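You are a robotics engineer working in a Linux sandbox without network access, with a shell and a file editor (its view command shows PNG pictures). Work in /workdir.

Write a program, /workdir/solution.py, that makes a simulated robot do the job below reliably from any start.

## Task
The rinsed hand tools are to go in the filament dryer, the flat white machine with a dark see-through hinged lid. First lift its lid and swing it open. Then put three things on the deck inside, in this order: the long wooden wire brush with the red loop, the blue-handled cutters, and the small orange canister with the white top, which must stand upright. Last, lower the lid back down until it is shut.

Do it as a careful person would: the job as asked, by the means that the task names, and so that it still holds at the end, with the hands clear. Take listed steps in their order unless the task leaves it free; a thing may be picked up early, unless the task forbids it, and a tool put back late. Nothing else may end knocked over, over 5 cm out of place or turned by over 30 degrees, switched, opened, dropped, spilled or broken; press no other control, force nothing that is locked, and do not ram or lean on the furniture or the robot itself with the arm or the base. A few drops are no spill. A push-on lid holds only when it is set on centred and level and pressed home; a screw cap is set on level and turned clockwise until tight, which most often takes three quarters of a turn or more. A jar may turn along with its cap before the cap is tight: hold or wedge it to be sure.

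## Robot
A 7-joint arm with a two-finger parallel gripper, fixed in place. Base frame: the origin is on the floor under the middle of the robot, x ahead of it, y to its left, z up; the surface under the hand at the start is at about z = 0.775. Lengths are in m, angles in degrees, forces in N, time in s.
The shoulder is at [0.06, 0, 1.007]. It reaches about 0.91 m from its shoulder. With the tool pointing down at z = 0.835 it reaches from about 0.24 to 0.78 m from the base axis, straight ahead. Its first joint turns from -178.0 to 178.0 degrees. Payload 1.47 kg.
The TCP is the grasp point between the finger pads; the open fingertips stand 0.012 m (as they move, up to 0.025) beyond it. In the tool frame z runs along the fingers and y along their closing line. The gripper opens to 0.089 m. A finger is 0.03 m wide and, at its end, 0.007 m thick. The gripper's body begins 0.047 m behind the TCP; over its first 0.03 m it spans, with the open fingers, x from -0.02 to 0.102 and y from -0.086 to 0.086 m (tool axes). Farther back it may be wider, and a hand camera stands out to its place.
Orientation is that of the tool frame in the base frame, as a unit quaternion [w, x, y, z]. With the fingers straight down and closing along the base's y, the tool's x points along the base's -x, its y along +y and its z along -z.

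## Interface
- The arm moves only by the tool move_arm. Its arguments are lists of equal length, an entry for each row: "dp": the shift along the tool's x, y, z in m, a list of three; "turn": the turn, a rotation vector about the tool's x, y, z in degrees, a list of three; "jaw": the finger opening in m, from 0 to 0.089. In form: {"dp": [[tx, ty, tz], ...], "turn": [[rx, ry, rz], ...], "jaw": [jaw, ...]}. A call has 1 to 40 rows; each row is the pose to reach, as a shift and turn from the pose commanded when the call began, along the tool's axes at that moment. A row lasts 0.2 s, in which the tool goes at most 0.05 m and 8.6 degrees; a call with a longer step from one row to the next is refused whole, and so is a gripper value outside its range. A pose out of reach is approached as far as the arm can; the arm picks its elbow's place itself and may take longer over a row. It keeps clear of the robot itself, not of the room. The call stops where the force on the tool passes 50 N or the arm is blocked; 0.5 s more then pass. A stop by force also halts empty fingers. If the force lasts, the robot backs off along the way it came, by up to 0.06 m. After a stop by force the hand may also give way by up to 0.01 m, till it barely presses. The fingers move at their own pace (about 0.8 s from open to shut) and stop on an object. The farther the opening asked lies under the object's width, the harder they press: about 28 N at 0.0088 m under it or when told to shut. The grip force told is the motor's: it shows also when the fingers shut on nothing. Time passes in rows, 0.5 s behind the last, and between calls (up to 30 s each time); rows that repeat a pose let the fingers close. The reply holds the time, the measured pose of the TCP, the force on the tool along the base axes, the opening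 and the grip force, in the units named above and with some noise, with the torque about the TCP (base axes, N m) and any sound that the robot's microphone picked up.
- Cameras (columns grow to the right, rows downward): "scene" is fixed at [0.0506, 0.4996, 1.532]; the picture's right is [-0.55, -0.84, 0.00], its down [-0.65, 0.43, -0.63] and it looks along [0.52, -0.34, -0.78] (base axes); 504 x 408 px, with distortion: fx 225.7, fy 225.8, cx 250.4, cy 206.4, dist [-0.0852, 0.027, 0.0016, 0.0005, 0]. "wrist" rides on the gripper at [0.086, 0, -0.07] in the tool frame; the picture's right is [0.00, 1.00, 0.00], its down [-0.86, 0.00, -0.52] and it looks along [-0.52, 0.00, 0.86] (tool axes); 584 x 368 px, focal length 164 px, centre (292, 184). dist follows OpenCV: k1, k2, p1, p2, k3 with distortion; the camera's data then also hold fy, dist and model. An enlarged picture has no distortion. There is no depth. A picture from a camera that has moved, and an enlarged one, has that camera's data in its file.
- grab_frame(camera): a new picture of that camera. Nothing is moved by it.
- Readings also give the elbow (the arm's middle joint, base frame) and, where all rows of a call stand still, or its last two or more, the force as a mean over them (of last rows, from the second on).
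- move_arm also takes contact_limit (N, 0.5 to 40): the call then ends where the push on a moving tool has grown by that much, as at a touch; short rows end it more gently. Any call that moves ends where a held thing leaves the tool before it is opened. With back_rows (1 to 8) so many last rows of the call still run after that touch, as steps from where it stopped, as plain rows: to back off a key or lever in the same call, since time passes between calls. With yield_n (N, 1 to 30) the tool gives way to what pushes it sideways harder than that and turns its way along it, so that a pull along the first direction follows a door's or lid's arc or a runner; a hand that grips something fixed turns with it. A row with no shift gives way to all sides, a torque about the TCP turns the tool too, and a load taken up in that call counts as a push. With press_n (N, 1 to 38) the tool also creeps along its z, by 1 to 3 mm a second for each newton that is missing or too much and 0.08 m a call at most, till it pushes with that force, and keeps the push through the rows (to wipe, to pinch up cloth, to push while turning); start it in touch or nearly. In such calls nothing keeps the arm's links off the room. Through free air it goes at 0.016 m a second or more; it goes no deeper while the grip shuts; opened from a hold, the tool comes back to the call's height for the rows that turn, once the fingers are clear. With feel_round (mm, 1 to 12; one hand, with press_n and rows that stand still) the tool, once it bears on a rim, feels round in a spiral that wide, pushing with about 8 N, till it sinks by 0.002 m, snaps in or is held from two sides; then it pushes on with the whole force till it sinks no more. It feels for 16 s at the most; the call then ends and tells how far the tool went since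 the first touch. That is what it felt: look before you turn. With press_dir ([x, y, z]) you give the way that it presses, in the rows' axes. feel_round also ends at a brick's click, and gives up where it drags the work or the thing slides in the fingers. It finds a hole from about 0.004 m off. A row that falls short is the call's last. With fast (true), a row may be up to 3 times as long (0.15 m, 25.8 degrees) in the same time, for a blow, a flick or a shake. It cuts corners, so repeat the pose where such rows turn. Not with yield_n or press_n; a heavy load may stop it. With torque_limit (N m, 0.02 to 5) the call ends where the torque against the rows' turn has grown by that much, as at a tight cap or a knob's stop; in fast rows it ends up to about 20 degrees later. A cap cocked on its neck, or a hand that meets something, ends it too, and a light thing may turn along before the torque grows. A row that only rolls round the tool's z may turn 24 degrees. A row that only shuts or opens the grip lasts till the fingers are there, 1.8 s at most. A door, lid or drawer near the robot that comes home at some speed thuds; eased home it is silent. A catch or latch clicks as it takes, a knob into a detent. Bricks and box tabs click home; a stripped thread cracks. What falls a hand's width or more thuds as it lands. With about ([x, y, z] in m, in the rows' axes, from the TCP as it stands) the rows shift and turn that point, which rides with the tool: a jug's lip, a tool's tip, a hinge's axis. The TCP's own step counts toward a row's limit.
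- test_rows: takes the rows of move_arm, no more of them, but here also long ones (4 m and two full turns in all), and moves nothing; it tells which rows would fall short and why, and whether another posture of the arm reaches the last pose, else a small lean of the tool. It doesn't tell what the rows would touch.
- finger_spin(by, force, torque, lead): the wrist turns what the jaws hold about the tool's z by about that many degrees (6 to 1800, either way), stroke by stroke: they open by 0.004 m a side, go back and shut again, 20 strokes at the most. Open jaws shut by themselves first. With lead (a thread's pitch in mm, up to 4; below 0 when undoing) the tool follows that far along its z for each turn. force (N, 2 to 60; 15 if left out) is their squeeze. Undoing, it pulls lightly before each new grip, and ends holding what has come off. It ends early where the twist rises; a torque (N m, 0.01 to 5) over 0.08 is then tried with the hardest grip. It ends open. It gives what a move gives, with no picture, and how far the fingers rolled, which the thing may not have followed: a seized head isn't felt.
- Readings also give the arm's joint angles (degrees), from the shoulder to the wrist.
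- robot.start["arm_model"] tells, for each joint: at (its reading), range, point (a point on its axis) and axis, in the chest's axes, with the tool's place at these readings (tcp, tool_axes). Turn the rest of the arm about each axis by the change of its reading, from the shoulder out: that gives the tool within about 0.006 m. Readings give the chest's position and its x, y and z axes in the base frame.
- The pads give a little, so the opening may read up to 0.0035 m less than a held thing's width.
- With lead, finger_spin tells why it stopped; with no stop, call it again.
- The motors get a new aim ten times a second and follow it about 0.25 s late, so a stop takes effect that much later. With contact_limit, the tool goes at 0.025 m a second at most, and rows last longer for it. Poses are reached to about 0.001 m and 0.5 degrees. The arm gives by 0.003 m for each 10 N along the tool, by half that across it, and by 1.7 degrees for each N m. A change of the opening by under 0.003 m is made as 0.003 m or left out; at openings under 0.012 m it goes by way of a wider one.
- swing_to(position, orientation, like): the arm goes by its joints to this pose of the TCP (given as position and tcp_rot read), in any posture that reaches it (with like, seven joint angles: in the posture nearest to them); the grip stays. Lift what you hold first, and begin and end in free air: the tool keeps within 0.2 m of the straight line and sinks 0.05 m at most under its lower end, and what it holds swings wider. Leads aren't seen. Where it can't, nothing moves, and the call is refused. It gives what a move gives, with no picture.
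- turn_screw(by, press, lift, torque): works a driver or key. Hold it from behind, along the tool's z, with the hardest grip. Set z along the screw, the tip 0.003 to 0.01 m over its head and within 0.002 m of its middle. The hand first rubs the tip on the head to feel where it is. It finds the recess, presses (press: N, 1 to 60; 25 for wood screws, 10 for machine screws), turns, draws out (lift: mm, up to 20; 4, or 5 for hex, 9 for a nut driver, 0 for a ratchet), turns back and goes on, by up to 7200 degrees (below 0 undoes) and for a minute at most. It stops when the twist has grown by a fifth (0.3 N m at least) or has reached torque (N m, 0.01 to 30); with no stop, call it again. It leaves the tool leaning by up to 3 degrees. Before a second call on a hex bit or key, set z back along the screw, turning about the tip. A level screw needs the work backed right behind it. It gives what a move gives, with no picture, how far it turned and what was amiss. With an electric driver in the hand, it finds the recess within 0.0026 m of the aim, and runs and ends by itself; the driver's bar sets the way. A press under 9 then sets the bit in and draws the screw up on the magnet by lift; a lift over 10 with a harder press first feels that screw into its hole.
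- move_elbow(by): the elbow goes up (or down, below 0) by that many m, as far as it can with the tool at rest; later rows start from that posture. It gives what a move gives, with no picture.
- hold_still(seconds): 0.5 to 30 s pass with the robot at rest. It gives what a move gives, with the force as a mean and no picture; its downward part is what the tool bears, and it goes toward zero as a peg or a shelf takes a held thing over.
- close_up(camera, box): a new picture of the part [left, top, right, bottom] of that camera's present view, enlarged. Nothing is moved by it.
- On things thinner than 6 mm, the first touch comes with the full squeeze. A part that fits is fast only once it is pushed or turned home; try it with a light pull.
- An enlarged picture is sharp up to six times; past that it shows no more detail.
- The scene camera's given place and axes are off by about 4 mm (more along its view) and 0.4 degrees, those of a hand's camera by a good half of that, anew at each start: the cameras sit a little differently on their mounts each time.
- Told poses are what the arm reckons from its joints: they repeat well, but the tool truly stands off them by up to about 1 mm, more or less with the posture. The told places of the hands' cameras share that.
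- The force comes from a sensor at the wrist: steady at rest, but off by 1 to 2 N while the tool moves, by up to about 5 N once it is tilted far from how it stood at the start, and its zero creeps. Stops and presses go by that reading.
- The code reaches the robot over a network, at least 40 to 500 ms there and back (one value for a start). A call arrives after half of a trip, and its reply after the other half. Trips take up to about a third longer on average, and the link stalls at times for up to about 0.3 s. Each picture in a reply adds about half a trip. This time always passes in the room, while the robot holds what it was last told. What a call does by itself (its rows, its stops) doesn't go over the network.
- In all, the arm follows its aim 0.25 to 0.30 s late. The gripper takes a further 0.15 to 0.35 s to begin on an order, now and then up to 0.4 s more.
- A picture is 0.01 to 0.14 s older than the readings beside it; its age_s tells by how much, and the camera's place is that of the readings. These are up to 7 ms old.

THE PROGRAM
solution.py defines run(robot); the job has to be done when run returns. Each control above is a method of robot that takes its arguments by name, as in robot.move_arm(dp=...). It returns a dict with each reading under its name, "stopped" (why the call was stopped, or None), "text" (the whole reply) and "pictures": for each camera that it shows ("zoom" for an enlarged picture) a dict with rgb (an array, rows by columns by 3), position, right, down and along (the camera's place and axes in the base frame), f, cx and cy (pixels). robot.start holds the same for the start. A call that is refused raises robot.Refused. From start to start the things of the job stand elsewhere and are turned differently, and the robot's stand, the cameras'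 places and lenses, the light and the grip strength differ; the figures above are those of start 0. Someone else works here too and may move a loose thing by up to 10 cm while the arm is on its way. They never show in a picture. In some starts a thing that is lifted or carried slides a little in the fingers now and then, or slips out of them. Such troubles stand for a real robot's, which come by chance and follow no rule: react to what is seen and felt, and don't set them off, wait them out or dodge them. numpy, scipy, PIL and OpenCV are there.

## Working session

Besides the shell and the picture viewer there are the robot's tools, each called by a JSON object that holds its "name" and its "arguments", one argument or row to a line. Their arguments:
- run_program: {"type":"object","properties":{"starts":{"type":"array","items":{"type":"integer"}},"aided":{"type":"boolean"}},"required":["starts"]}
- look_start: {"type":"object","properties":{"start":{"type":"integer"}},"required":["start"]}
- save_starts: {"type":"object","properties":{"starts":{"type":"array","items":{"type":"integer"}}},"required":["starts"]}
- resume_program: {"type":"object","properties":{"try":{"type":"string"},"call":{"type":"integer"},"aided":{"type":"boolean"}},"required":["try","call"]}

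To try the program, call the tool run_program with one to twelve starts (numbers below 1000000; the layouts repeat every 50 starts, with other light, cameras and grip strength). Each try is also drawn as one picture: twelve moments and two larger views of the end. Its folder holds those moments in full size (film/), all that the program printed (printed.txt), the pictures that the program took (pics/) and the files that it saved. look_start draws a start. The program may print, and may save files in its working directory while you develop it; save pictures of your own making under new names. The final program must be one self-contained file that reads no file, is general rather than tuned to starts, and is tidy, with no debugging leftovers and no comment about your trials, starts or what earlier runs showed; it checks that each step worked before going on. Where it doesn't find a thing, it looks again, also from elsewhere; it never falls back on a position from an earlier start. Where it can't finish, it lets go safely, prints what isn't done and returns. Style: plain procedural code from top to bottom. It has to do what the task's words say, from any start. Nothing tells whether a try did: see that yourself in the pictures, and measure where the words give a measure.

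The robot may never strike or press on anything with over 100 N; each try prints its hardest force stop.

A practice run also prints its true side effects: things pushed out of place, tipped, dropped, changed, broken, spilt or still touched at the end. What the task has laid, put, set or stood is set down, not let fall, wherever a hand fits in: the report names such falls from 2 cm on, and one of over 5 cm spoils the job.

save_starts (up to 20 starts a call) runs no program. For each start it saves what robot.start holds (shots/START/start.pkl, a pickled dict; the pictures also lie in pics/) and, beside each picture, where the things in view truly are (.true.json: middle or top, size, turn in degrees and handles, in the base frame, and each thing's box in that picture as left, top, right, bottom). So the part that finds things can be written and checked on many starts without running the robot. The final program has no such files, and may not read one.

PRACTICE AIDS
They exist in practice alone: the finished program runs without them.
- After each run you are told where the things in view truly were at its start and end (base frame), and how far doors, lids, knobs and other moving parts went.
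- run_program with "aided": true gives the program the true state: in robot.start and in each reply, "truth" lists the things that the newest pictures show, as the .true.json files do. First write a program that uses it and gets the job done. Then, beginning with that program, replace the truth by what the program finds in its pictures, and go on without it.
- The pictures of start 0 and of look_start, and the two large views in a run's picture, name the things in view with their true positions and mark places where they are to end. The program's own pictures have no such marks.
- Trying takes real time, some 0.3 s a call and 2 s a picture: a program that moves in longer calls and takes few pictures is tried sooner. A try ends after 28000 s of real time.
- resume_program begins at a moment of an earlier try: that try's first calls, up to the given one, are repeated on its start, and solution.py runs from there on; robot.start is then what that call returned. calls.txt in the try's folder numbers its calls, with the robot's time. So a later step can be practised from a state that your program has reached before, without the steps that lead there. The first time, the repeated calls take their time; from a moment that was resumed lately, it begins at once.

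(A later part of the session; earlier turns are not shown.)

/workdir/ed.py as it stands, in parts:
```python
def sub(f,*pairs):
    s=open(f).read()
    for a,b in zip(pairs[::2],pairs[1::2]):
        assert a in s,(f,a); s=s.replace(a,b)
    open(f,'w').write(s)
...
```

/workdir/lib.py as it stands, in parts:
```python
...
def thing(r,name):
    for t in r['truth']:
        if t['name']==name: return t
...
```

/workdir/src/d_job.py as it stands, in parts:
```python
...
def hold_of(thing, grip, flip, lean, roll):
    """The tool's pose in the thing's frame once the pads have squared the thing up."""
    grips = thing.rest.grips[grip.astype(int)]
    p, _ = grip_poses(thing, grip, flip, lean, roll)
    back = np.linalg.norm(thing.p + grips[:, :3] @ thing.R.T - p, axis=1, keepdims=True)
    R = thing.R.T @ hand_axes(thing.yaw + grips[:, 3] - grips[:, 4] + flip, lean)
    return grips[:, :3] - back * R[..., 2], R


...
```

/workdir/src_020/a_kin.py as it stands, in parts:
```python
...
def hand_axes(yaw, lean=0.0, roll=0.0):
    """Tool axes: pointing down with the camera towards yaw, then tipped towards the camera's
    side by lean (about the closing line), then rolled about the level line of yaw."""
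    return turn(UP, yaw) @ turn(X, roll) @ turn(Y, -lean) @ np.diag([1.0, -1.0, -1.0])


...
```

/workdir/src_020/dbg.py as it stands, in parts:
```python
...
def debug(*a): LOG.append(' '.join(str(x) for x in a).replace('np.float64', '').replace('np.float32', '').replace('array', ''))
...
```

```bash
cd /workdir && cat src/c_find.py src/v_match.py
```

```text
# ---------------------------------------------------------------- looking for the dryer and the things

def deck_middle(job):
    return job.dryer.p + job.dryer.R @ DECK


def from_base(places):
    return np.hypot(places[..., 0], places[..., 1])


def set_dryer(job, middle, axes):
    job.dryer = SimpleNamespace(p=middle - axes @ DECK, R=axes)
    debug_dryer(job)


def view_shut_dryer(job, middle, yaws=range(0, 360, 30)):
    """Look straight down on the lid and measure the dryer. Gives the view, if it shows it shut."""
    if not go_and_view(job, middle + 0.08 * UP, 0.3, yaws):
        return None
    view = look(job)
    found = matches(view, dryer_patterns()[0], middle, 0.11, 0.004, range(0, 360, 4), count=2)
    debug('shut dryer', [match.score for match in found])
    if not found or found[0].score < 0.66:
        return None
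    set_dryer(job, found[0].p, found[0].R)
    return view


def align_camera(job, view):
    """The camera sits a little off its told place, so the dryer seems to shift when it is seen
    again with the hand turned round. Correct both the camera's place and the dryer's."""
    before, axes = deck_middle(job), job.dryer.R
    other = view_shut_dryer(job, before, yaw_of(job.R) + np.arange(120, 241, 30))
    if other is not None:
        job.camera_offset = np.linalg.pinv((other.axes - view.axes)[:2]) @ (before - deck_middle(job))[:2]
        shift = other.axes @ job.camera_offset * (1, 1, 0)
        set_dryer(job, deck_middle(job) + shift, turn(UP, yaw_of(axes @ job.dryer.R.T) / 2) @ job.dryer.R)
        find_obstacles(job, other, before, 0.6)
        note_bare_bench(job, other)
        debug('camera', job.camera_offset)


def find_dryer(job, view):
    """Make out the dryer from afar, looking round if need be. Gives a view of it from above."""
    level = (BENCH + HINGE_HEIGHT + DECK[2]) * UP
    for bearing in (0, 50, -50, 100, -100, None):
        guesses = matches(view, dryer_patterns()[0], 0.3 * X + level, 0.7, 0.01, range(0, 360, 10), count=3,
                          allowed=lambda places: np.abs(from_base(places) - 0.6) < 0.3)
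        debug('guesses', [(match.p, match.score) for match in guesses])
        for guess in guesses:
            above = view_shut_dryer(job, guess.p) if guess.score > 0.33 else None
            if above is not None:
                return above
        if bearing is not None and go_and_view(job, 0.5 * heading(bearing) + level, 0.45):
            view = look(job)
    raise Unfinished("the dryer could not be found")


def find_obstacles(job, view, middle, reach):
    """Note the spools and bottles that stand round a point. Of two sightings the clearer one counts."""
    for known, pattern, least, radius, height in ((job.spools, spool_pattern(), 0.8, 0.1, 0.068),
                                                  (job.bottles, bottle_pattern(), 0.72, 0.04, 0.162)):
        for match in matches(view, pattern, np.r_[middle[:2], BENCH], reach, 0.006, [0], count=10,
                             allowed=lambda places: ~over_dryer(job, places, 0.03) & (from_base(places) > 0.25)):
            solid = cylinder(*match.p, radius, height)
            solid.clarity = match.score - 0.3 * np.linalg.norm(match.p - view.eye)
            same = [other for other in known if np.linalg.norm(other.centre - solid.centre) < 1.7 * radius]
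            if match.score > least and all(other.clarity < solid.clarity for other in same):
                known[:] = [other for other in known if all(other is not old for old in same)] + [solid]
                debug('obstacle', radius, job.dryer.R.T @ (match.p - job.dryer.p), round(float(match.score), 2))


def over_dryer(job, places, margin=0.0):
    low = places * (1, 1, 0) + (BENCH + 0.025) * UP
    return np.minimum(*[distance(solid, low) for solid in dryer_solids(job.dryer)]) < margin


def fit_leaning(job, view, flat, pattern):
    """The thing that seems to lie flat, taken instead as leaning on what stands there."""
    p, yaw = flat.p, flat.yaw
    for _ in range(4):
        thing = leaning(job, flat.shape, flat.rest, *p[:2], yaw)
        p = view.eye + (p - view.eye) * (thing.p - view.eye)[2] / (p - view.eye)[2]
        match = refine(view, pattern, p, thing.R, (0.004, 0.004, 0, 0, 0, 3))
        p, yaw = match.p, yaw + yaw_of(match.R @ thing.R.T)
    thing.p, thing.R, thing.yaw, thing.score = p, match.R, yaw, (match.score - 0.02) * thing.leans
    return thing


def find(job, view, shape, middle, reach, least=FOUND):
    """The thing as it lies on the bench or on the deck within reach of a point, or None.
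    One that has slipped from the hand may lie any way up, or lean on something."""
    def in_obstacle(points):
        return gap(job.spools + job.bottles, points.reshape(-1, 1, 3), 0).reshape(points.shape[:-1]) < 0

    def free(places):
        return over_dryer(job, places) if floor > BENCH else ~over_dryer(job, places) & ~in_obstacle(places)

    found, slipped = [], shape.name in job.slipped
    for rest, floor in product(shape.rests if slipped else shape.rests[:2], (BENCH, deck_middle(job)[2])):
        level, yaws = np.r_[middle[:2], floor + rest.height], range(0, 45, 9) if rest.is_round else range(0, 360, 6)
        for pattern in rest.patterns:
            for rank, match in enumerate(matches(view, pattern, level, reach, 0.003, yaws, rest.axes, allowed=free)):
                thing = lying(shape, rest, *match.p[:2], floor, 0 if rest.is_round else yaw_of(match.R @ rest.axes.T))
                thing.score = match.score
                if in_obstacle(placed(shape.balls, thing.p, thing.R)[:, :3]).mean() < 0.45:
                    found.append(thing)
                if slipped and not rest.is_round and rank < 2 and match.score > 0.35:
                    found.append(fit_leaning(job, view, thing, pattern))
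    best = max((thing for thing in found if thing.score > least), key=lambda thing: thing.score, default=None)
    debug_found(job, shape, best)
    return best


def same_place(thing, other):
    turned = 0 if thing.rest.is_round else abs(wrap(thing.yaw - other.yaw))
    return thing.rest is other.rest and np.linalg.norm((thing.p - other.p)[:2]) < 0.015 and turned < 8


def remember(job, thing):
    job.seen[thing.shape.name] = thing
    job.last_seen[thing.shape.name] = thing.p


def sight(job, view, thing):
    """Find a thing again near where it lay, or else forget where it lay."""
    now = find(job, view, thing.shape, thing.p, 0.13, least=0.45)
    if now is not None and (now.score > FOUND or same_place(now, thing)):
        remember(job, now)
        return now
    del job.seen[thing.shape.name]
    return None


def take_stock(job, view, middle, reach):
    """Note the things that show round a point. Of two sightings far apart the clearer one counts."""
    for shape in job.shapes:
        known, thing = job.seen.get(shape.name), find(job, view, shape, middle, reach)
        if thing and (not known or thing.score > known.score or np.linalg.norm(thing.p - known.p) < 0.13):
            remember(job, thing)


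def note_bare_bench(job, view):
    """Mark the places on the map of the bench at which its bare wood shows from above."""
    points = job.bench_map[:, None] + rings([0.008, 0.022], 0, 8)
    wood = (sample(view, "wood", points) - sample(view, "pale", points)).mean(1)
    job.bare |= (wood > 0.85) & (from_base(job.bench_map - view.eye) < 0.4)


def overview(job, place):
    """Look down on a part of the bench and note what stands and lies there."""
    if go_and_view(job, np.r_[place[:2], BENCH], 0.38):
        view = look(job)
        find_obstacles(job, view, place, 0.4)
        note_bare_bench(job, view)
        take_stock(job, view, place, 0.32)


def search(job, shape):
    """Look for a thing from above: first where it was last, then all round the dryer."""
    places = [deck_middle(job) + job.dryer.R @ (u, v, 0) for u, v in
              ((0.1, 0.32), (0.1, -0.32), (0.3, 0.1), (-0.05, 0.2), (0.25, 0.45), (0.05, 0), (0.1, 0.6))]
    if shape.name in job.last_seen:
        last = job.last_seen[shape.name]
        places = [last] + sorted(places, key=lambda place: np.linalg.norm(place - last))
    for place in places:
        overview(job, place)
        if shape.name in job.seen and job.seen[shape.name].score > CLEAR:
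            break
    if shape.name not in job.seen:
        raise Unfinished(f"the {shape.name} could not be found")
    return job.seen[shape.name]


def survey(job):
    """Find the dryer, the three things and what stands near them."""
    first = take_in(job, job.robot.start["pictures"]["wrist"])
    above = find_dryer(job, first)
    for view in (first, above):
        find_obstacles(job, view, deck_middle(job), 0.6)
    note_bare_bench(job, above)
    align_camera(job, above)
    for shape in job.shapes:
        if shape.name not in job.seen or job.seen[shape.name].score < CLEAR:
            search(job, shape)
    overview(job, job.seen[job.shapes[0].name].p)
    job.home = np.mean([thing.p for thing in job.seen.values()], 0)


def look_at_deck(job):
    """Look into the dryer and note what lies there. Tells whether the deck shows."""
    if not go_and_view(job, deck_middle(job) + job.dryer.R @ (0.02, 0, 0), 0.27):
        return False
    view = look(job)
    deck = refine(view, dryer_patterns()[1], deck_middle(job), job.dryer.R, (0.003, 0.003, 0, 0, 0, 1))
    debug('deck', deck.score)
    if deck.score < 0.5:
        return False
    set_dryer(job, deck.p, job.dryer.R)
    job.seen = {name: thing for name, thing in job.seen.items() if not on_deck(thing)}
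    take_stock(job, view, deck.p, 0.24)
    return True


def look_at_lid(job):
    """Let go of, the lid either falls shut or leans open. See which."""
    job.lid, job.sunk = LID_LEANING, LID_LEANING - LID_SUNK
    if view_shut_dryer(job, deck_middle(job)) is not None:
        job.lid = 0.0


def glance_at_deck(job):
    """See, past the held thing, whether what lies on the deck has been moved."""
    view = look(job)
    for thing in list(job.seen.values()):
        now = find(job, view, thing.shape, thing.p, 0.13, 0.8) if on_deck(thing) else None
        if now is not None:
            remember(job, now)


def all_inside(job):
    """Whether the lid shows shut and none of the things lies outside."""
    view = view_shut_dryer(job, deck_middle(job))
    if view is None:
        return False
    job.seen = {}
    take_stock(job, view, deck_middle(job), 0.3)
    return all(on_deck(thing) for thing in job.seen.values())


# ---------------------------------------------------------------- finding patterns in pictures

def ramp(value, low, high):
    return np.clip((value - low) / (high - low), 0, 1)


def colour_maps(rgb):
    """How well each pixel fits each colour (0 to 1), once the light is evened out by the bench's wood."""
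    rgb = rgb.astype(np.float32) / 255
    hue, vivid, light = cv2.split(cv2.cvtColor(rgb, cv2.COLOR_RGB2HSV))
    wood = (np.abs(hue - 34) < 18) & (vivid > 0.18) & (vivid < 0.65) & (light > 0.35) & (light < 0.99)
    if wood.mean() > 0.02:
        rgb *= WOOD / np.median(rgb[wood & (light >= np.median(light[wood]))], axis=0)
    hue, vivid, light = cv2.split(cv2.cvtColor(rgb, cv2.COLOR_RGB2HSV))
    maps = {name: ramp(np.abs(wrap(hue - middle)), 1.6 * width, width) * ramp(vivid, least - 0.12, least)
            * ramp(light, darkest - 0.12, darkest) for name, (middle, width, least, darkest) in HUES.items()}
    maps["wood"] *= 1 - maps["orange"]
    maps["tan"] = maps["wood"] * ramp(hue * vivid, 14.3, 12.3)
    maps["amber"] = ramp(vivid - 0.015 * np.abs(hue - 20), 0.32, 0.4) * ramp(hue, 15, 22) * ramp(light, 0.5, 0.7)
    maps["white"] = ramp(vivid, 0.2, 0.1) * ramp(light, 0.58, 0.74)
    maps["pale"] = ramp(vivid, 0.26, 0.16) * ramp(light, 0.35, 0.5)
    maps["dark"] = ramp(light, 0.55, 0.32)
    smooth = cv2.GaussianBlur(light, (3, 3), 0.6)
    maps["speck"] = ramp(cv2.morphologyEx(smooth, cv2.MORPH_BLACKHAT, np.ones((7, 7))), 0.025, 0.08)
    maps["band"] = np.maximum(maps["speck"], maps["dark"]) * ramp(np.abs(hue - 112), 74, 64) * ramp(vivid, 0.12, 0.22)
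    return maps


def pixels(view, points):
    """Columns and rows at which points show."""
    right, down, depth = np.moveaxis((points - view.eye) @ view.axes, -1, 0).astype(np.float32)
    scale = view.f / np.maximum(depth, 0.001)
    return view.cx + right * scale, view.cy + down * scale


def take_in(job, picture):
    """A wrist picture as colour maps, in which the hand itself counts as unknown."""
    axes = np.array([picture["right"], picture["down"], picture["along"]]).T
    view = SimpleNamespace(eye=picture["position"] + axes @ job.camera_offset, axes=axes, f=picture["f"],
                           cx=picture["cx"] - 0.5, cy=picture["cy"] - 0.5, maps=colour_maps(picture["rgb"]))
    (p, R), jaw = measured(job), job.reply["gripper_width"]
    parts = [[(x, y, z) for x, z in ((0.026, -0.047), (-0.05, -0.04), (0.06, -0.072)) for y in (-0.09, 0.09)]]
    parts += [[(x, side * (jaw / 2 + out), z) for x in (-0.016, 0.016)
               for out, z in ((0, finger_tip(jaw)), (0.009, finger_tip(jaw)), (-0.002, -0.05), (0.045, -0.05))]
              for side in (-1, 1)]
    for part in parts:
        outline = cv2.convexHull(np.column_stack(pixels(view, p + np.array(part) @ R.T)).astype(np.int32))
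        for image in view.maps.values():
            cv2.fillConvexPoly(image, outline, UNKNOWN)
    return view


def look(job):
    return take_in(job, debug_shot(job, 'look')["pictures"]["wrist"])


def sample(view, colour, points):
    return cv2.remap(view.maps[colour], *pixels(view, points), cv2.INTER_LINEAR, borderValue=UNKNOWN)


def likeness(view, pattern, p, R):
    """How well a pattern fits at each pose, 1 at best. A pattern lists colours, each with a weight
    (below 0 where the colour must not show) and its points in the thing's frame."""
    return sum(weight * sample(view, colour, p[:, None] + points @ R.transpose(0, 2, 1)).mean(1)
               for colour, weight, points in pattern)


def scan(view, pattern, axes, middle, reach, cell, yaws):
    """Try the pattern at each yaw all over a level square. Gives the places tried, and for each
    the best likeness and its yaw."""
    margin = int(max(np.linalg.norm(points, axis=1).max() for _, _, points in pattern) / cell) + 2
    size = 2 * int(reach / cell) + 1
    steps = (np.arange(size + 2 * margin) - size // 2 - margin) * cell
    plane = middle + np.stack([*np.meshgrid(steps, steps, indexing="ij"), np.zeros(2 * steps.shape)], -1)
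    layers, scores = {}, np.zeros((len(yaws), size, size), np.float32)
    for score, R in zip(scores, turn(UP, yaws) @ axes):
        for group, (colour, weight, points) in enumerate(pattern):
            for i, j, k in np.rint(points @ R.T / (cell, cell, 2 * cell)).astype(int) + (margin, margin, 0):
                if (group, k) not in layers:
                    layer = cv2.GaussianBlur(sample(view, colour, plane + 2 * cell * k * UP), (3, 3), 0.7)
                    layers[group, k] = layer * (weight / len(points))
                score += layers[group, k][i:i + size, j:j + size]
    return plane[margin:-margin, margin:-margin], scores.max(0), np.asarray(yaws)[scores.argmax(0)]


def refine(view, pattern, p, R, spread):
    """Draw a pose onto the pattern's best fit nearby. The spread says how far to try shifts along
    and turns about x, y and z."""
    random, spread = np.random.default_rng(0), np.array(spread, float)
    middle, width = np.zeros(6), np.ones(6)
    for _ in range(8):
        tries = middle + width * random.standard_normal((200, 6))
        moves = tries * spread
        score = likeness(view, pattern, p + moves[:, :3], Rotation.from_rotvec(np.radians(moves[:, 3:])).as_matrix() @ R)
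        best = tries[np.argsort(-score)[:20]]
        middle, width = best.mean(0), 1.2 * best.std(0) + 0.03
    p, R = p + (middle * spread)[:3], Rotation.from_rotvec(np.radians(middle * spread)[3:]).as_matrix() @ R
    return SimpleNamespace(p=p, R=R, score=likeness(view, pattern, p[None], R[None])[0])


def matches(view, pattern, middle, reach, cell, yaws, axes=np.eye(3), count=4, allowed=None):
    """The best few distinct fits of a pattern at the height of middle and within reach of it."""
    places, score, yaw = scan(view, pattern, axes, middle, reach, cell, yaws)
    if allowed is not None:
        score[~allowed(places)] = -1
    found = []
    while len(found) < count and score.max() > 0:
        best = np.unravel_index(score.argmax(), score.shape)
        spread = (cell, cell, 0, 0, 0, 3)
        found.append(refine(view, pattern, places[best], turn(UP, yaw[best]) @ axes, spread))
        score[np.linalg.norm(places - places[best], axis=-1) < 8 * cell] = -1
    return sorted(found, key=lambda match: -match.score)
```

```bash
cd /workdir && cat src/a2_looks.py src/dbg.py; cat mk_aided.sh mk_exp.sh x4.py x5.py ed.py; cat lg.sh
```

```text
# ---------------------------------------------------------------- what the things look like

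def chain(points, radius, spacing):
    """Balls along a polyline."""
    points = np.array(points, float)
    along = np.r_[0, np.cumsum(np.linalg.norm(np.diff(points, axis=0), axis=1))]
    steps = np.linspace(0, along[-1], int(along[-1] / spacing) + 2)
    return np.column_stack([np.interp(steps, along, points[:, k]) for k in range(3)] + [0 * steps + radius])


def cutters_handle(side):
    return [(x, side * y, 0) for x, y in ((0.019, 0.013), (0, 0.023), (-0.02, 0.0325), (-0.04, 0.0405), (-0.057, 0.046))]


def line(points, z, spacing):
    return chain([(x, y, z) for x, y in points], 0, spacing)[:, :3]


def rings(radii, z, count, x=0.0, y=0.0):
    angles = np.arange(count) * 2 * np.pi / count
    return np.array([(x + r * np.cos(a), y + r * np.sin(a), z) for r in radii for a in angles])


def patch(xs, ys, z):
    return np.array(list(product(xs, ys, [z])), float)


def square(half, z):
    """Points along the four sides of a square, short of its corners."""
    return np.vstack(patch([half], np.linspace(-0.095, 0.095, 7), z) @ turn(UP, [0, 90, 180, 270]))


def dryer_patterns():
    """The dryer with its lid shut and with its lid open, about the middle of the deck's top."""
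    panel = [("green", 0.1, rings([0.003], -0.008, 5, 0.153, 0.098)), ("red", 0.1, patch((0.164, 0.168, 0.172), [-0.094], -0.008))]
    across, bar, grooves = np.linspace(-0.09, 0.09, 5), np.linspace(-0.04, 0.04, 7), np.linspace(0.059, 0.096, 4)
    shut = [("dark", 0.25, patch(across, across, 0.077)), ("dark", 0.25, square(0.12, 0.077)), ("dark", -0.25, square(0.126, 0.077)),
            ("dark", 0.15, patch((0.152, 0.158), bar, 0.057)), ("dark", -0.15, patch([0.164], bar, 0.057)),
            ("wood", 0.15, square(0.15, 0.077))]
    deck = [("pale", 0.3, square(0.119, 0)), ("pale", -0.2, square(0.127, 0)),
            ("dark", 0.3, rings(grooves, 0, 12)), ("pale", 0.2, rings(grooves + 0.006, 0, 12))]
    return panel + shut, panel + deck


def spool_pattern():
    return [("dark", 0.5, rings([0.008, 0.021], 0.066, 10)), ("dark", -0.3, rings([0.032], 0.066, 16)),
            ("wood", 0.5, rings([0.034, 0.083, 0.093], 0.066, 16))]


def bottle_pattern():
    body = [rings([radius], z, 10) for radius, z in ((0.033, 0.015), (0.034, 0.06), (0.033, 0.1), (0.013, 0.155))]
    return [("pale", 1, np.vstack(body)), ("pale", -0.6, rings([0.055], 0, 20))]


def brush_patterns():
    """The brush label up, label down (when the handle hides most of the loop), on its bristles and on its back."""
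    outer = line([(-0.091, -0.011), (-0.086, -0.017), (-0.072, -0.019), (-0.056, -0.0156), (-0.047, -0.01)], 0.007, 0.005)
    inner = line([(-0.034, 0.002), (-0.048, 0), (-0.08, -0.0015), (-0.089, -0.004)], 0.008, 0.007)
    around = line([(-0.04, 0.012), (-0.098, 0.008), (-0.098, -0.024), (-0.06, -0.027), (-0.008, -0.004), (-0.008, 0.022), (-0.03, 0.024)], 0.007, 0.012)
    bristles = patch(np.linspace(0.054, 0.096, 5), (-0.013, -0.021), 0)
    up = [("red", 0.2, rings([0.004], 0.009, 6, -0.022, 0.011)), ("red", 0.35, np.vstack([outer, inner])), ("red", -0.6, around),
          ("yellow", 0.2, patch((-0.002, 0.012), (-0.002, 0.001, 0.004), 0.006)), ("brass", 0.1, bristles),
          ("yellow", -0.3, patch((-0.01, 0.005, 0.02), (-0.01, 0.012), 0.006)),
          ("wood", 0.15, line([(0.02, 0.001), (0.1, -0.002)], 0.006, 0.012))]
    handle = line([(-0.097, -0.001), (0.01, 0.001), (0.1, -0.002)], 0, 0.012)
    down = [("red", 0.15, rings([0.002], 0.009, 6, -0.022, 0.014)), ("red", 0.25, outer), ("red", -0.6, around),
            ("brass", 0.3, bristles), ("brass", -0.3, patch((0.035, 0.075, 0.112), (-0.034, 0.002), 0)),
            ("tan", 0.35, handle - 0.006 * UP), ("tan", -0.1, handle + 0.014 * Y)]
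    loop, back = np.vstack([outer, inner]) + 0.002 * UP, handle + 0.008 * Y
    on_bristles = [("red", 0.22, rings([0.002], 0.011, 6, -0.022, 0.011)), ("red", 0.28, loop), ("red", -0.6, loop + 0.009 * UP),
                   ("red", -0.6, back - 0.002 * UP), ("red", -0.4, patch((-0.008, 0), [0.011], 0.011)),
                   ("tan", 0.4, back), ("tan", -0.15, np.vstack([back + 0.012 * UP, back - 0.012 * UP])),
                   ("brass", -0.5, patch(np.linspace(0.054, 0.096, 5), [0], 0.02) * (1, 1, -1)),
                   ("brass", -0.5, patch(np.linspace(0.054, 0.096, 5), [0], 0.02)), ("yellow", -1, back[8:11])]
    loop = np.vstack([line([(-0.093, 0.001), (-0.092, -0.006), (-0.08, -0.009), (-0.065, -0.005), (-0.05, 0.004)], 0.017, 0.005),
                      line([(-0.085, 0.0065), (-0.06, 0.0085), (-0.036, 0.01)], 0.009, 0.007)])
    on_back = [("red", 0.18, rings([0.003], 0.005, 6, -0.022, 0.014)), ("red", 0.33, loop), ("red", -0.6, around + 0.007 * Y),
               ("yellow", 0.15, patch((-0.003, 0.003, 0.008), [0.007], 0.003)),
               ("yellow", -0.4, patch((-0.003, 0.003, 0.008), (-0.002, -0.006), 0.01)),
               ("brass", 0.2, patch(np.linspace(0.054, 0.092, 5), (-0.003, -0.007), 0.018)),
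               ("wood", 0.14, line([(-0.04, -0.003), (0.04, -0.002)], 0.008, 0.012))]
    return up, down, on_bristles, [(colour, weight, points @ turn(X, -64)) for colour, weight, points in on_back]


def cutters_pattern():
    handles = [chain(cutters_handle(side), 0, 0.009)[:, :3] + 0.003 * UP for side in (1, -1)]
    inside, beside = ([handle + offset * Y for handle in handles for offset in (-far, far)] for far in (0.003, 0.0095))
    return [("blue", 0.8, np.vstack(inside)), ("blue", -0.6, np.vstack(beside)),
            ("dark", 0.2, patch((0.025, 0.029, 0.042, 0.047), (-0.005, 0.005), 0.002))]


def canister_patterns():
    """The standing canister, told by its cap's outline or by the holes in it, the toppled and the upturned one."""
    def arcs(*heights):
        return np.array([-0.0215 * heading(angle) + z * UP for z in heights for angle in range(-50, 51, 20)])

    cap, holes = rings([0.005, 0.0185], 0.026, 12), rings([0.0122], 0.026, 16)
    by_outline = [("white", 0.68, cap), ("white", -1.05, rings([0.027], 0.026, 24)), ("speck", 0.32, holes[::2]), ("speck", -0.7, cap)]
    by_holes = [("white", 0.35, cap), ("speck", 0.65, holes[::2]), ("speck", -0.5, holes[1::2]), ("speck", -0.7, cap)]
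    body, bands = arcs(-0.013, -0.004, 0.005), arcs(-0.022, 0.013)
    toppled = [("band", 0.62, bands), ("band", -0.6, body), ("dark", -0.4, body), ("orange", 0.15, body), ("wood", 0.08, body),
               ("white", 0.25, arcs(0.0215)), ("white", -0.2, bands)]
    base = rings([0.005, 0.012, 0.0175], -0.026, 12)
    upturned = [("amber", 0.57, base), ("amber", -0.8, rings([0.027], -0.026, 24)), ("speck", -1.2, base),
                ("speck", 0.4, rings([0.0225], -0.026, 24)), ("white", 0.35, rings([0.0215], 0.0215, 24))]
    return [by_outline, by_holes], [toppled], [upturned]


import pickle, time
np.set_printoptions(precision=4, suppress=True, linewidth=200)
SHOTS = []
TRUE = {}
LOG = []
def debug(*a): LOG.append(' '.join(str(x) for x in a).replace('np.float64', '').replace('np.float32', '').replace('array', ''))
def debug_truth(reply):
    for t in reply.get('truth', []): TRUE[t['name']] = t
def debug_state(job, tag):
    r = job.reply; debug_truth(r); L = TRUE.get('filament dryer lid', {})
    extra = [v for k, v in r.items() if k.startswith('out of') or 'sound' in k or 'hear' in k]
    debug(f"{r['clock']:6.1f} #{job.robot._n} {tag} | p {r['position']} F {r['wrist_force']} w {r['gripper_width']} q {np.round(r['joint angles']).astype(int).tolist()} lid {L.get('now')} {L.get('pivot')}", (r['stopped'] or '')[:70], *extra)
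def debug_swing(job, q):
    if np.abs(job.q - q).max() > 3: debug('   swing off', np.round(job.q - q), 'at', np.round(q))
def debug_keep(job, tag, reply):
    debug_truth(reply)
    for cam, p in reply['pictures'].items():
        if cam == 'scene': continue
        SHOTS.append(dict(tag=tag, cam=cam, pic={k: v for k, v in p.items() if k != 'rgb'}, png=cv2.imencode('.png', p['rgb'])[1], truth=reply.get('truth'), all=dict(TRUE), jaw=reply.get('gripper_width', job.reply['gripper_width']), q=job.q, dryer=job.dryer and (job.dryer.p, job.dryer.R)))
def debug_shot(job, tag):
    import sys; tag = sys._getframe(2).f_code.co_name; r = job.robot.grab_frame(camera='wrist'); debug_keep(job, tag, r); debug(f'shot {len(SHOTS) - 1} {tag} #{job.robot._n}'); return r
def debug_placed(job, shape, spot):
    t = job.seen.get(shape.name)
    debug('   placed', shape.name, t and (job.dryer.R.T @ (t.p - spot), 'wall', wall_gap(job, shape, t.p[None], t.R[None])))
def debug_save(): pickle.dump(SHOTS, open('shots.pkl', 'wb')); open('log.txt', 'w').write('\n'.join(LOG) + '\n')
NAMES = dict(brush='brass brush', cutters='flush cutters', canister='spent desiccant canister')
def true_pose(name, t):
    c = np.array(t['centre'])
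    if name == 'canister': return c, np.eye(3)
    R = turn(UP, t['yaw'] + 90)
    return c + R @ ((0, 0.004, -0.005) if name == 'brush' else (0, 0.021, 0)), R
def true_dryer(L):
    a = np.array(L['axis']); p = np.array(L['pivot'])
    return SimpleNamespace(p=np.array([p[0], p[1], BENCH + HINGE_HEIGHT]), R=turn(UP, np.degrees(np.arctan2(a[0], -a[1]))))
def debug_dryer(job):
    L = TRUE.get('filament dryer lid')
    if L:
        t = true_dryer(L); debug(f'   dryer err {t.R.T @ (job.dryer.p - t.p)} yaw {yaw_of(job.dryer.R):.2f} lid {L["now"]}')
def debug_found(job, shape, thing):
    t = TRUE.get(NAMES[shape.name]); o = f'   {shape.name} '
    if thing: o += f'{thing.score:.2f}{' LEANS %d' % np.degrees(np.arccos(thing.R[2] @ thing.rest.axes[2] * .99999)) if thing.leans else ''} rest {[r is thing.rest for r in shape.rests].index(True)} at {job.dryer.R.T @ (thing.p - job.dryer.p)} yaw {thing.yaw:.0f}'
    else: o += 'none'
    if t:
        p, R = true_pose(shape.name, t)
        o += f' | true {job.dryer.R.T @ (p - job.dryer.p)} tilt {t["tilt"]}'
        if thing: o += f' ERR {np.linalg.norm((thing.p - p)[:2]) * 1000:.0f}mm {0 if thing.rest.is_round else wrap(thing.yaw - yaw_of(R)):.0f}deg'
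    debug(o)
cat src/head.py src/a_kin.py src/a2_looks.py src/b_move.py src/v_match.py src/c_find.py src/d_job.py src/dbg.py > solution.py
sh mk_aided.sh; cat $1 >> solution.py


plain_carry = carry
def carry(job, hold):
    name = hold.thing.shape.name
    done = job.__dict__.setdefault('stunts', set())
    if name in done: return plain_carry(job, hold)
    done.add(name)
    rng = np.random.default_rng(int(1e6 * abs(job.robot.start['pictures']['scene']['position'][0])) + len(done))
    at = job.dryer.p + job.dryer.R @ (rng.uniform(.12, .22), rng.uniform(.1, .2), .055)
    want = rng.uniform(0, 360); flip = name == 'brush' and rng.random() < .6
    yaw, sign, up, sw = grid(range(0, 360, 15), (-1, 1), (0, .02, .04, .06), (-60, -30, 0, 30))
    Rt = turn(UP, yaw) @ turn(X, (105 if flip else 0) * sign)
    p, R = at + up[:, None] * UP + Rt @ hold.p[0], Rt @ hold.R[0]
    cost, first = rate(job, [stage(p, R, room(job) + thing_boxes(job), .02)], sw)
    cost += 20 * up + np.abs(wrap(yaw - want)) / 20
    debug('stunt', name, flip, travel_to_best(job, cost, first))
    set_jaw(job, .075); job.robot.hold_still(seconds=2); set_jaw(job, 0)
    return None


plain_carry = carry
def carry(job, hold):
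    """stunt: lay the thing tight along the dryer's side"""
    name = hold.thing.shape.name
    done = job.__dict__.setdefault('stunts', set())
    if name in done or name != 'brush': return plain_carry(job, hold)
    done.add(name)
    rng = np.random.default_rng(int(1e6 * abs(job.robot.start['pictures']['scene']['position'][0])) + len(done))
    at = job.dryer.p + job.dryer.R @ (rng.uniform(.15, .2), .146, 0.0)
    yaw, up, sw = grid((0, 180), (0, .01, .02, .03, .04), (-80, -60, -30, 0, 30))
    Rt = job.dryer.R @ turn(UP, yaw)
    p, R = at + up[:, None] * UP + Rt @ hold.p[0], Rt @ hold.R[0]
    cost, first = rate(job, [stage(p + .04 * UP, R, room(job) + thing_boxes(job), .02), stage(p, R, lid_solids(job.dryer, 88), .02)], sw)
    cost += 200 * up
    way = travel_to_best(job, cost, first)
    debug('stunt', name, way)
    glide(job, [(p[way], R[way])], contact_limit=3)
    set_jaw(job, .03); job.robot.hold_still(seconds=2); glide(job, [(job.p + .05 * UP, job.R)]); set_jaw(job, 0)
    return None
def sub(f,*pairs):
    s=open(f).read()
    for a,b in zip(pairs[::2],pairs[1::2]):
        assert a in s,(f,a); s=s.replace(a,b)
    open(f,'w').write(s)
def cut(f,a,b,new):
    s=open(f).read();i=s.index(a);j=s.index(b,i) if b else len(s);open(f,'w').write(s[:i]+new+s[j:])
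# one line for each event worth a look
for d in runs/$1*; do echo "== $d $(tail -1 $d/printed.txt | cut -c1-60)"; grep -E "^stunt|^drag|touched|dragged|^turn over|turned|^pick|failed|not carried|no way|refused|lowered|placed|gripped|drawn|ERR [0-9][0-9]+mm|search|lid -?[0-9]\.[0-9] give" $d/log.txt | python3 -c "
import sys,re
o=[]
for l in sys.stdin:
    if l.startswith('pick'): m=re.match(r'pick (\w+) \[(.*?)\].* (\S+)$',l); o.append('| '+m[1][:3]+' '+','.join(x.rstrip('.') for x in m[2].split())+f' c{float(m[3]):.1f}')
    elif 'handle gripped' in l: o.append('| H')
    elif 'drawn' in l: o.append('drawn'+re.search(r' w 0\.0(\d*)|$',l)[0][6:8]+(' STOP' if 'stopped' in l else ''))
    elif 'gripped' in l: o.append('w'+re.search(r' w 0\.0(\d\d?)',l+'0')[1] if re.search(r' w 0\.0\d',l) else 'w0')
    elif 'failed' in l or 'not carried' in l: o.append(('FAILED' if 'failed' in l else 'NOTCARRIED')+re.search(r'#\d+',l)[0]+' z'+re.search(r', ([\d.]+)\] F',l)[1]+(' left' if 'left the' in l else ' force' if 'force' in l else ''))
    elif 'lowered' in l: o.append('low%d'%round(1000*float(re.search(r'lowered (\S+)',l)[1]))+(' LEFT' if 'left the' in l else ''))
    elif 'placed' in l: m=re.findall(r'-?\d\.\d*',l); o.append('off%d wall%d'%(1000*(float(m[0])**2+float(m[1])**2)**.5,1000*float(m[3])) if len(m)>3 else 'UNSEEN')
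    elif 'ERR' in l: o.append('('+l.split()[0][:3]+' '+l.split()[1]+' tilt'+l.split('tilt')[1].strip()+')')
    elif 'give' in l: o.append('lid'+l.split('lid ')[1].split()[0])
    else: o.append(l.strip()[:40])
print(' '.join(o))"; done
```

```bash
cd /workdir && python3 - <<'E'
from ed import *
sub('src/d_job.py',
'''    """The tool's pose in the thing's frame once the pads have squared the thing up."""''',
'''    """The tool's pose in the thing's frame once the pads have squared the thing up. A round thing's
    frame counts as turned with the hand."""''',
'''    R = thing.R.T @ hand_axes(thing.yaw + grips[:, 3] - grips[:, 4] + flip, lean)
''',
'''    twist = (grips[:, 3] - grips[:, 4] + flip) * (not thing.rest.is_round)
    R = thing.R.T @ hand_axes(thing.yaw + twist, lean)
''')
E
sh mk_aided.sh; python3 -c "import solution"
```

```text
(no output)
```

{"name": "run_program", "arguments": {
  "starts": [80],
  "aided": true
}}

```text
start 80: the program ran to its end; ended at 353 s after 188 calls; force stops 0; side effects: none; picture: runs/024_start80/film.png
truly, at the start (base frame, m): filament dryer lid middle [0.339, -0.466, 0.888], turned to -0.0 degrees (shut 0.0, open 100.0); brass brush middle [0.825, -0.268, 0.788], turned -45.0 degrees; flush cutters middle [0.708, -0.409, 0.78], turned -88.0 degrees; spent desiccant canister middle [0.562, -0.303, 0.801], turned 81.0 degrees; isopropyl bottle cap middle [0.534, -0.092, 0.928], turned 46.0 degrees; filament dryer plug middle [0.283, -0.269, 0.83], turned -51.0 degrees
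truly, at the end (base frame, m): filament dryer lid middle [0.339, -0.466, 0.888], turned to -0.0 degrees (shut 0.0, open 100.0); filament dryer middle [0.35, -0.477, 0.808], turned 45.0 degrees; filament dryer heat dial middle [0.423, -0.6, 0.824], turned to 0.0 degrees (shut 0.0, open 120.0); filament dryer plug middle [0.283, -0.269, 0.83], turned -51.0 degrees; filament dryer power switch middle [0.386, -0.646, 0.822], turned to -0.0 degrees (shut 0.0, open 44.0); filament dryer cord middle [0.179, -0.372, 0.79]; isopropyl bottle cap middle [0.534, -0.092, 0.928], turned 46.0 degrees; untrimmed phone stand middle [0.46, -0.7, 0.815], turned 45.0 degrees
truly, parts that move: filament dryer lid turns from 0 (shut) to 100 (open) degrees: -0 at the start, -0 to 89.3 on the way, -0 at the end; filament dryer start button slides from 0 (shut) to 4 (open) mm: -0 at the start, -0 to -0 on the way, -0 at the end; filament dryer heat dial turns from 0 (shut) to 120 (open) degrees: 0 at the start, 0 to 0 on the way, 0 at the end; filament dryer power switch turns from 0 (shut) to 44 (open) degrees: -0 at the start, -0 to -0 on the way, -0 at the end; winder take up turntable turns from 0 (shut) to 360 (open) degrees: -0 at the start, -0 to -0 on the way, -0 at the end; spool winder crank turns from 0 (shut) to 360 (open) degrees: -0 at the start, -0 to -0 on the way, -0 at the end; flush cutters handle turns from 0 (shut) to 19 (open) degrees: -0 at the start, -0 to -0 on the way, -0 at the end
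Done: the three things are in the dryer and its lid is shut.
```

```bash
cd /workdir && cat > x6.py <<'E'


plain_spots, plain_deck, plain_put = bench_spots, deck_spots, put_down
def stunt_on(job, shape): return shape.name == 'canister' and job.__dict__.setdefault('n6', 0) < 2
def bench_spots(job, thing, rest, count):
    if stunt_on(job, thing.shape):
        rest = thing.shape.rests[job.n6 + 1]
    return plain_spots(job, thing, rest, count)
def deck_spots(job, thing):
    p, R, cost = plain_deck(job, thing)
    return p, R, cost + (np.inf if stunt_on(job, thing.shape) else 0)
def put_down(job, shape, height):
    ok = plain_put(job, shape, height)
    if stunt_on(job, shape) and ok:
        job.n6 += 1; job.slipped.add('canister'); debug('stunt', job.n6)
    return ok
E
sh mk_exp.sh x6.py; python3 -c "import solution"
```

```text
(no output)
```

{"name": "run_program", "arguments": {
  "starts": [130,103,111,125],
  "aided": true
}}

```text
start 130: the program ran to its end; ended at 304 s after 165 calls; force stops 0; side effects: spent desiccant tipped; picture: runs/025_start130/film.png
truly, at the start (base frame, m): filament dryer lid middle [0.339, -0.466, 0.888], turned to -0.0 degrees (shut 0.0, open 100.0); brass brush middle [0.825, -0.268, 0.788], turned -45.0 degrees; flush cutters middle [0.708, -0.409, 0.78], turned -88.0 degrees; spent desiccant canister middle [0.562, -0.303, 0.801], turned 81.0 degrees
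truly, at the end (base frame, m): filament dryer lid middle [0.208, -0.334, 0.972], turned to 87.4 degrees (shut 0.0, open 100.0); brass brush middle [0.341, -0.468, 0.84], turned 91.0 degrees; filament dryer deck top [0.337, -0.464, 0.829], turned 45.0 degrees; flush cutters middle [0.352, -0.429, 0.834], turned -119.0 degrees; spent desiccant canister middle [0.542, -0.274, 0.797], turned -61.0 degrees; spool winder crank middle [0.129, -0.836, 0.894], turned to -0.0 degrees (shut 0.0, open 360.0); empty spool middle [0.082, -0.625, 0.836], turned -35.0 degrees; winder take up turntable middle [0.082, -0.625, 0.8], turned to -0.0 degrees (shut 0.0, open 360.0); purple filament spool middle [0.304, -0.806, 0.808], turned -45.0 degrees; filament dryer power switch middle [0.387, -0.647, 0.821], turned to -0.0 degrees (shut 0.0, open 44.0); stringy test tower middle [0.071, -0.891, 0.814], turned 45.0 degrees; filament dryer heat dial middle [0.423, -0.601, 0.823], turned to 0.0 degrees (shut 0.0, open 120.0); cordless heat gun middle [0.175, -0.985, 0.878], turned 135.0 degrees; filament dryer middle [0.351, -0.477, 0.81], turned 45.0 degrees; winder supply turntable middle [-0.082, -0.789, 0.8], turned to 0.0 degrees (shut 0.0, open 360.0); untrimmed phone stand middle [0.46, -0.7, 0.815], turned 45.0 degrees
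truly, parts that move: filament dryer lid turns from 0 (shut) to 100 (open) degrees: -0 at the start, -0 to 89.1 on the way, 87.4 at the end; filament dryer heat dial turns from 0 (shut) to 120 (open) degrees: 0 at the start, 0 to 0 on the way, 0 at the end; filament dryer power switch turns from 0 (shut) to 44 (open) degrees: -0 at the start, -0 to -0 on the way, -0 at the end; winder take up turntable turns from 0 (shut) to 360 (open) degrees: -0 at the start, -0 to -0 on the way, -0 at the end; spool winder crank turns from 0 (shut) to 360 (open) degrees: -0 at the start, -0 to -0 on the way, -0 at the end; flush cutters handle turns from 0 (shut) to 19 (open) degrees: -0 at the start, -0 to -0 on the way, -0 at the end; filament dryer start button slides from 0 (shut) to 4 (open) mm: -0 at the start, -0 to -0 on the way, -0 at the end; winder supply turntable turns from 0 (shut) to 360 (open) degrees: 0 at the start, 0 to 0 on the way, 0 at the end
Not done (the canister could not be found): canister not laid, lid not shut

start 103: the program ran to its end; ended at 675 s after 313 calls; force stops 0; side effects: spent desiccant tipped; picture: runs/025_start103/film.png
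truly, at the start (base frame, m): filament dryer lid middle [0.537, 0.268, 0.888], turned to -0.0 degrees (shut 0.0, open 100.0); brass brush middle [0.339, 0.755, 0.788], turned 45.0 degrees; flush cutters middle [0.409, 0.442, 0.78], turned -153.0 degrees; spent desiccant canister middle [0.485, 0.609, 0.801], turned -38.0 degrees
truly, at the end (base frame, m): 
truly, parts that move: filament dryer lid turns from 0 (shut) to 100 (open) degrees: -0 at the start, -0 to 89.5 on the way, 88 at the end; winder take up turntable turns from 0 (shut) to 360 (open) degrees: -0 at the start, -0 to -0 on the way, -0 at the end; spool winder crank turns from 0 (shut) to 360 (open) degrees: -0 at the start, -0 to -0 on the way, -0 at the end; filament dryer heat dial turns from 0 (shut) to 120 (open) degrees: 0 at the start, 0 to 0 on the way, 0 at the end; filament dryer power switch turns from 0 (shut) to 44 (open) degrees: -0 at the start, -0 to -0 on the way, -0 at the end; flush cutters handle turns from 0 (shut) to 19 (open) degrees: -0 at the start, -0 to -0 on the way, -0 at the end; filament dryer start button slides from 0 (shut) to 4 (open) mm: -0 at the start, -0 to -0 on the way, -0 at the end
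Not done (the canister could not be brought to the deck): canister not laid, lid not shut

start 111: the program ran to its end; ended at 1029 s after 562 calls; force stops 0; side effects: spent desiccant tipped; picture: runs/025_start111/film.png
truly, at the start (base frame, m): filament dryer lid middle [0.466, 0.268, 0.888], turned to -0.0 degrees (shut 0.0, open 100.0); brass brush middle [0.269, 0.755, 0.788], turned 45.0 degrees; flush cutters middle [0.253, 0.534, 0.78], turned 169.0 degrees; spent desiccant canister middle [0.455, 0.544, 0.801], turned 55.0 degrees
truly, at the end (base frame, m): filament dryer lid middle [0.334, 0.136, 0.971], turned to 88.0 degrees (shut 0.0, open 100.0); brass brush middle [0.465, 0.273, 0.84], turned -178.0 degrees; filament dryer deck top [0.464, 0.266, 0.829], turned 135.0 degrees; flush cutters middle [0.538, 0.307, 0.832], turned 32.0 degrees; spent desiccant canister middle [0.21, 0.54, 0.801], turned 83.0 degrees; spool winder crank middle [0.836, 0.058, 0.894], turned to -0.0 degrees (shut 0.0, open 360.0); empty spool middle [0.625, 0.011, 0.836], turned 55.0 degrees; purple filament spool middle [0.806, 0.233, 0.808], turned 45.0 degrees; filament dryer power switch middle [0.647, 0.316, 0.821], turned to -0.0 degrees (shut 0.0, open 44.0); winder take up turntable middle [0.625, 0.011, 0.8], turned to -0.0 degrees (shut 0.0, open 360.0); flush cutters handle middle [0.503, 0.265, 0.834], turned to -0.0 degrees (shut 0.0, open 19.0); filament dryer heat dial middle [0.601, 0.352, 0.823], turned to 0.0 degrees (shut 0.0, open 120.0); stringy test tower middle [0.891, 0.0, 0.814], turned 135.0 degrees; cordless heat gun middle [0.985, 0.104, 0.878], turned -135.0 degrees; untrimmed phone stand middle [0.7, 0.389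, 0.815], turned 135.0 degrees; filament dryer middle [0.478, 0.279, 0.81], turned 135.0 degrees
truly, parts that move: filament dryer lid turns from 0 (shut) to 100 (open) degrees: -0 at the start, -0 to 89.1 on the way, 88 at the end; winder take up turntable turns from 0 (shut) to 360 (open) degrees: -0 at the start, -0 to -0 on the way, -0 at the end; spool winder crank turns from 0 (shut) to 360 (open) degrees: -0 at the start, -0 to -0 on the way, -0 at the end; filament dryer heat dial turns from 0 (shut) to 120 (open) degrees: 0 at the start, 0 to 0 on the way, 0 at the end; filament dryer power switch turns from 0 (shut) to 44 (open) degrees: -0 at the start, -0 to -0 on the way, -0 at the end; flush cutters handle turns from 0 (shut) to 19 (open) degrees: -0 at the start, -0 to -0 on the way, -0 at the end; filament dryer start button slides from 0 (shut) to 4 (open) mm: -0 at the start, -0 to -0 on the way, -0 at the end; winder supply turntable turns from 0 (shut) to 360 (open) degrees: 0 at the start, 0 to 0 on the way, 0 at the end
Not done (the canister could not be brought to the deck): canister not laid, lid not shut

start 125: the program ran to its end; ended at 589 s after 265 calls; force stops 0; side effects: none; picture: runs/025_start125/film.png
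truly, at the start (base frame, m): filament dryer lid middle [0.42, -0.24, 0.888], turned to -0.0 degrees (shut 0.0, open 100.0); brass brush middle [0.623, 0.244, 0.788], turned 0.0 degrees; flush cutters middle [0.542, 0.076, 0.78], turned -167.0 degrees; spent desiccant canister middle [0.8, 0.008, 0.801], turned 15.0 degrees; filament dryer plug middle [0.24, -0.14, 0.83], turned -6.0 degrees; filament dryer cord middle [0.24, -0.287, 0.79]
truly, at the end (base frame, m): filament dryer lid middle [0.42, -0.24, 0.888], turned to -0.0 degrees (shut 0.0, open 100.0); filament dryer middle [0.435, -0.24, 0.808], turned 90.0 degrees; filament dryer heat dial middle [0.573, -0.275, 0.824], turned to 0.0 degrees (shut 0.0, open 120.0); filament dryer power switch middle [0.58, -0.334, 0.822], turned to -0.0 degrees (shut 0.0, open 44.0); filament dryer plug middle [0.24, -0.14, 0.83], turned -6.0 degrees; untrimmed phone stand middle [0.67, -0.32, 0.815], turned 90.0 degrees; filament dryer cord middle [0.24, -0.287, 0.79]; isopropyl bottle cap middle [0.293, 0.162, 0.928], turned 91.0 degrees
truly, parts that move: filament dryer lid turns from 0 (shut) to 100 (open) degrees: -0 at the start, -0 to 89.5 on the way, -0 at the end; winder take up turntable turns from 0 (shut) to 360 (open) degrees: -0 at the start, -0 to -0 on the way, -0 at the end; filament dryer heat dial turns from 0 (shut) to 120 (open) degrees: 0 at the start, 0 to 0 on the way, 0 at the end; filament dryer power switch turns from 0 (shut) to 44 (open) degrees: -0 at the start, -0 to -0 on the way, -0 at the end; spool winder crank turns from 0 (shut) to 360 (open) degrees: -0 at the start, -0 to -0 on the way, -0 at the end; flush cutters handle turns from 0 (shut) to 19 (open) degrees: -0 at the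 start, -0 to -0 on the way, -0 at the end; filament dryer start button slides from 0 (shut) to 4 (open) mm: -0 at the start, -0 to -0 on the way, -0 at the end; winder supply turntable turns from 0 (shut) to 360 (open) degrees: 0 at the start, 0 to 0 on the way, 0 at the end
Done: the three things are in the dryer and its lid is shut.
```

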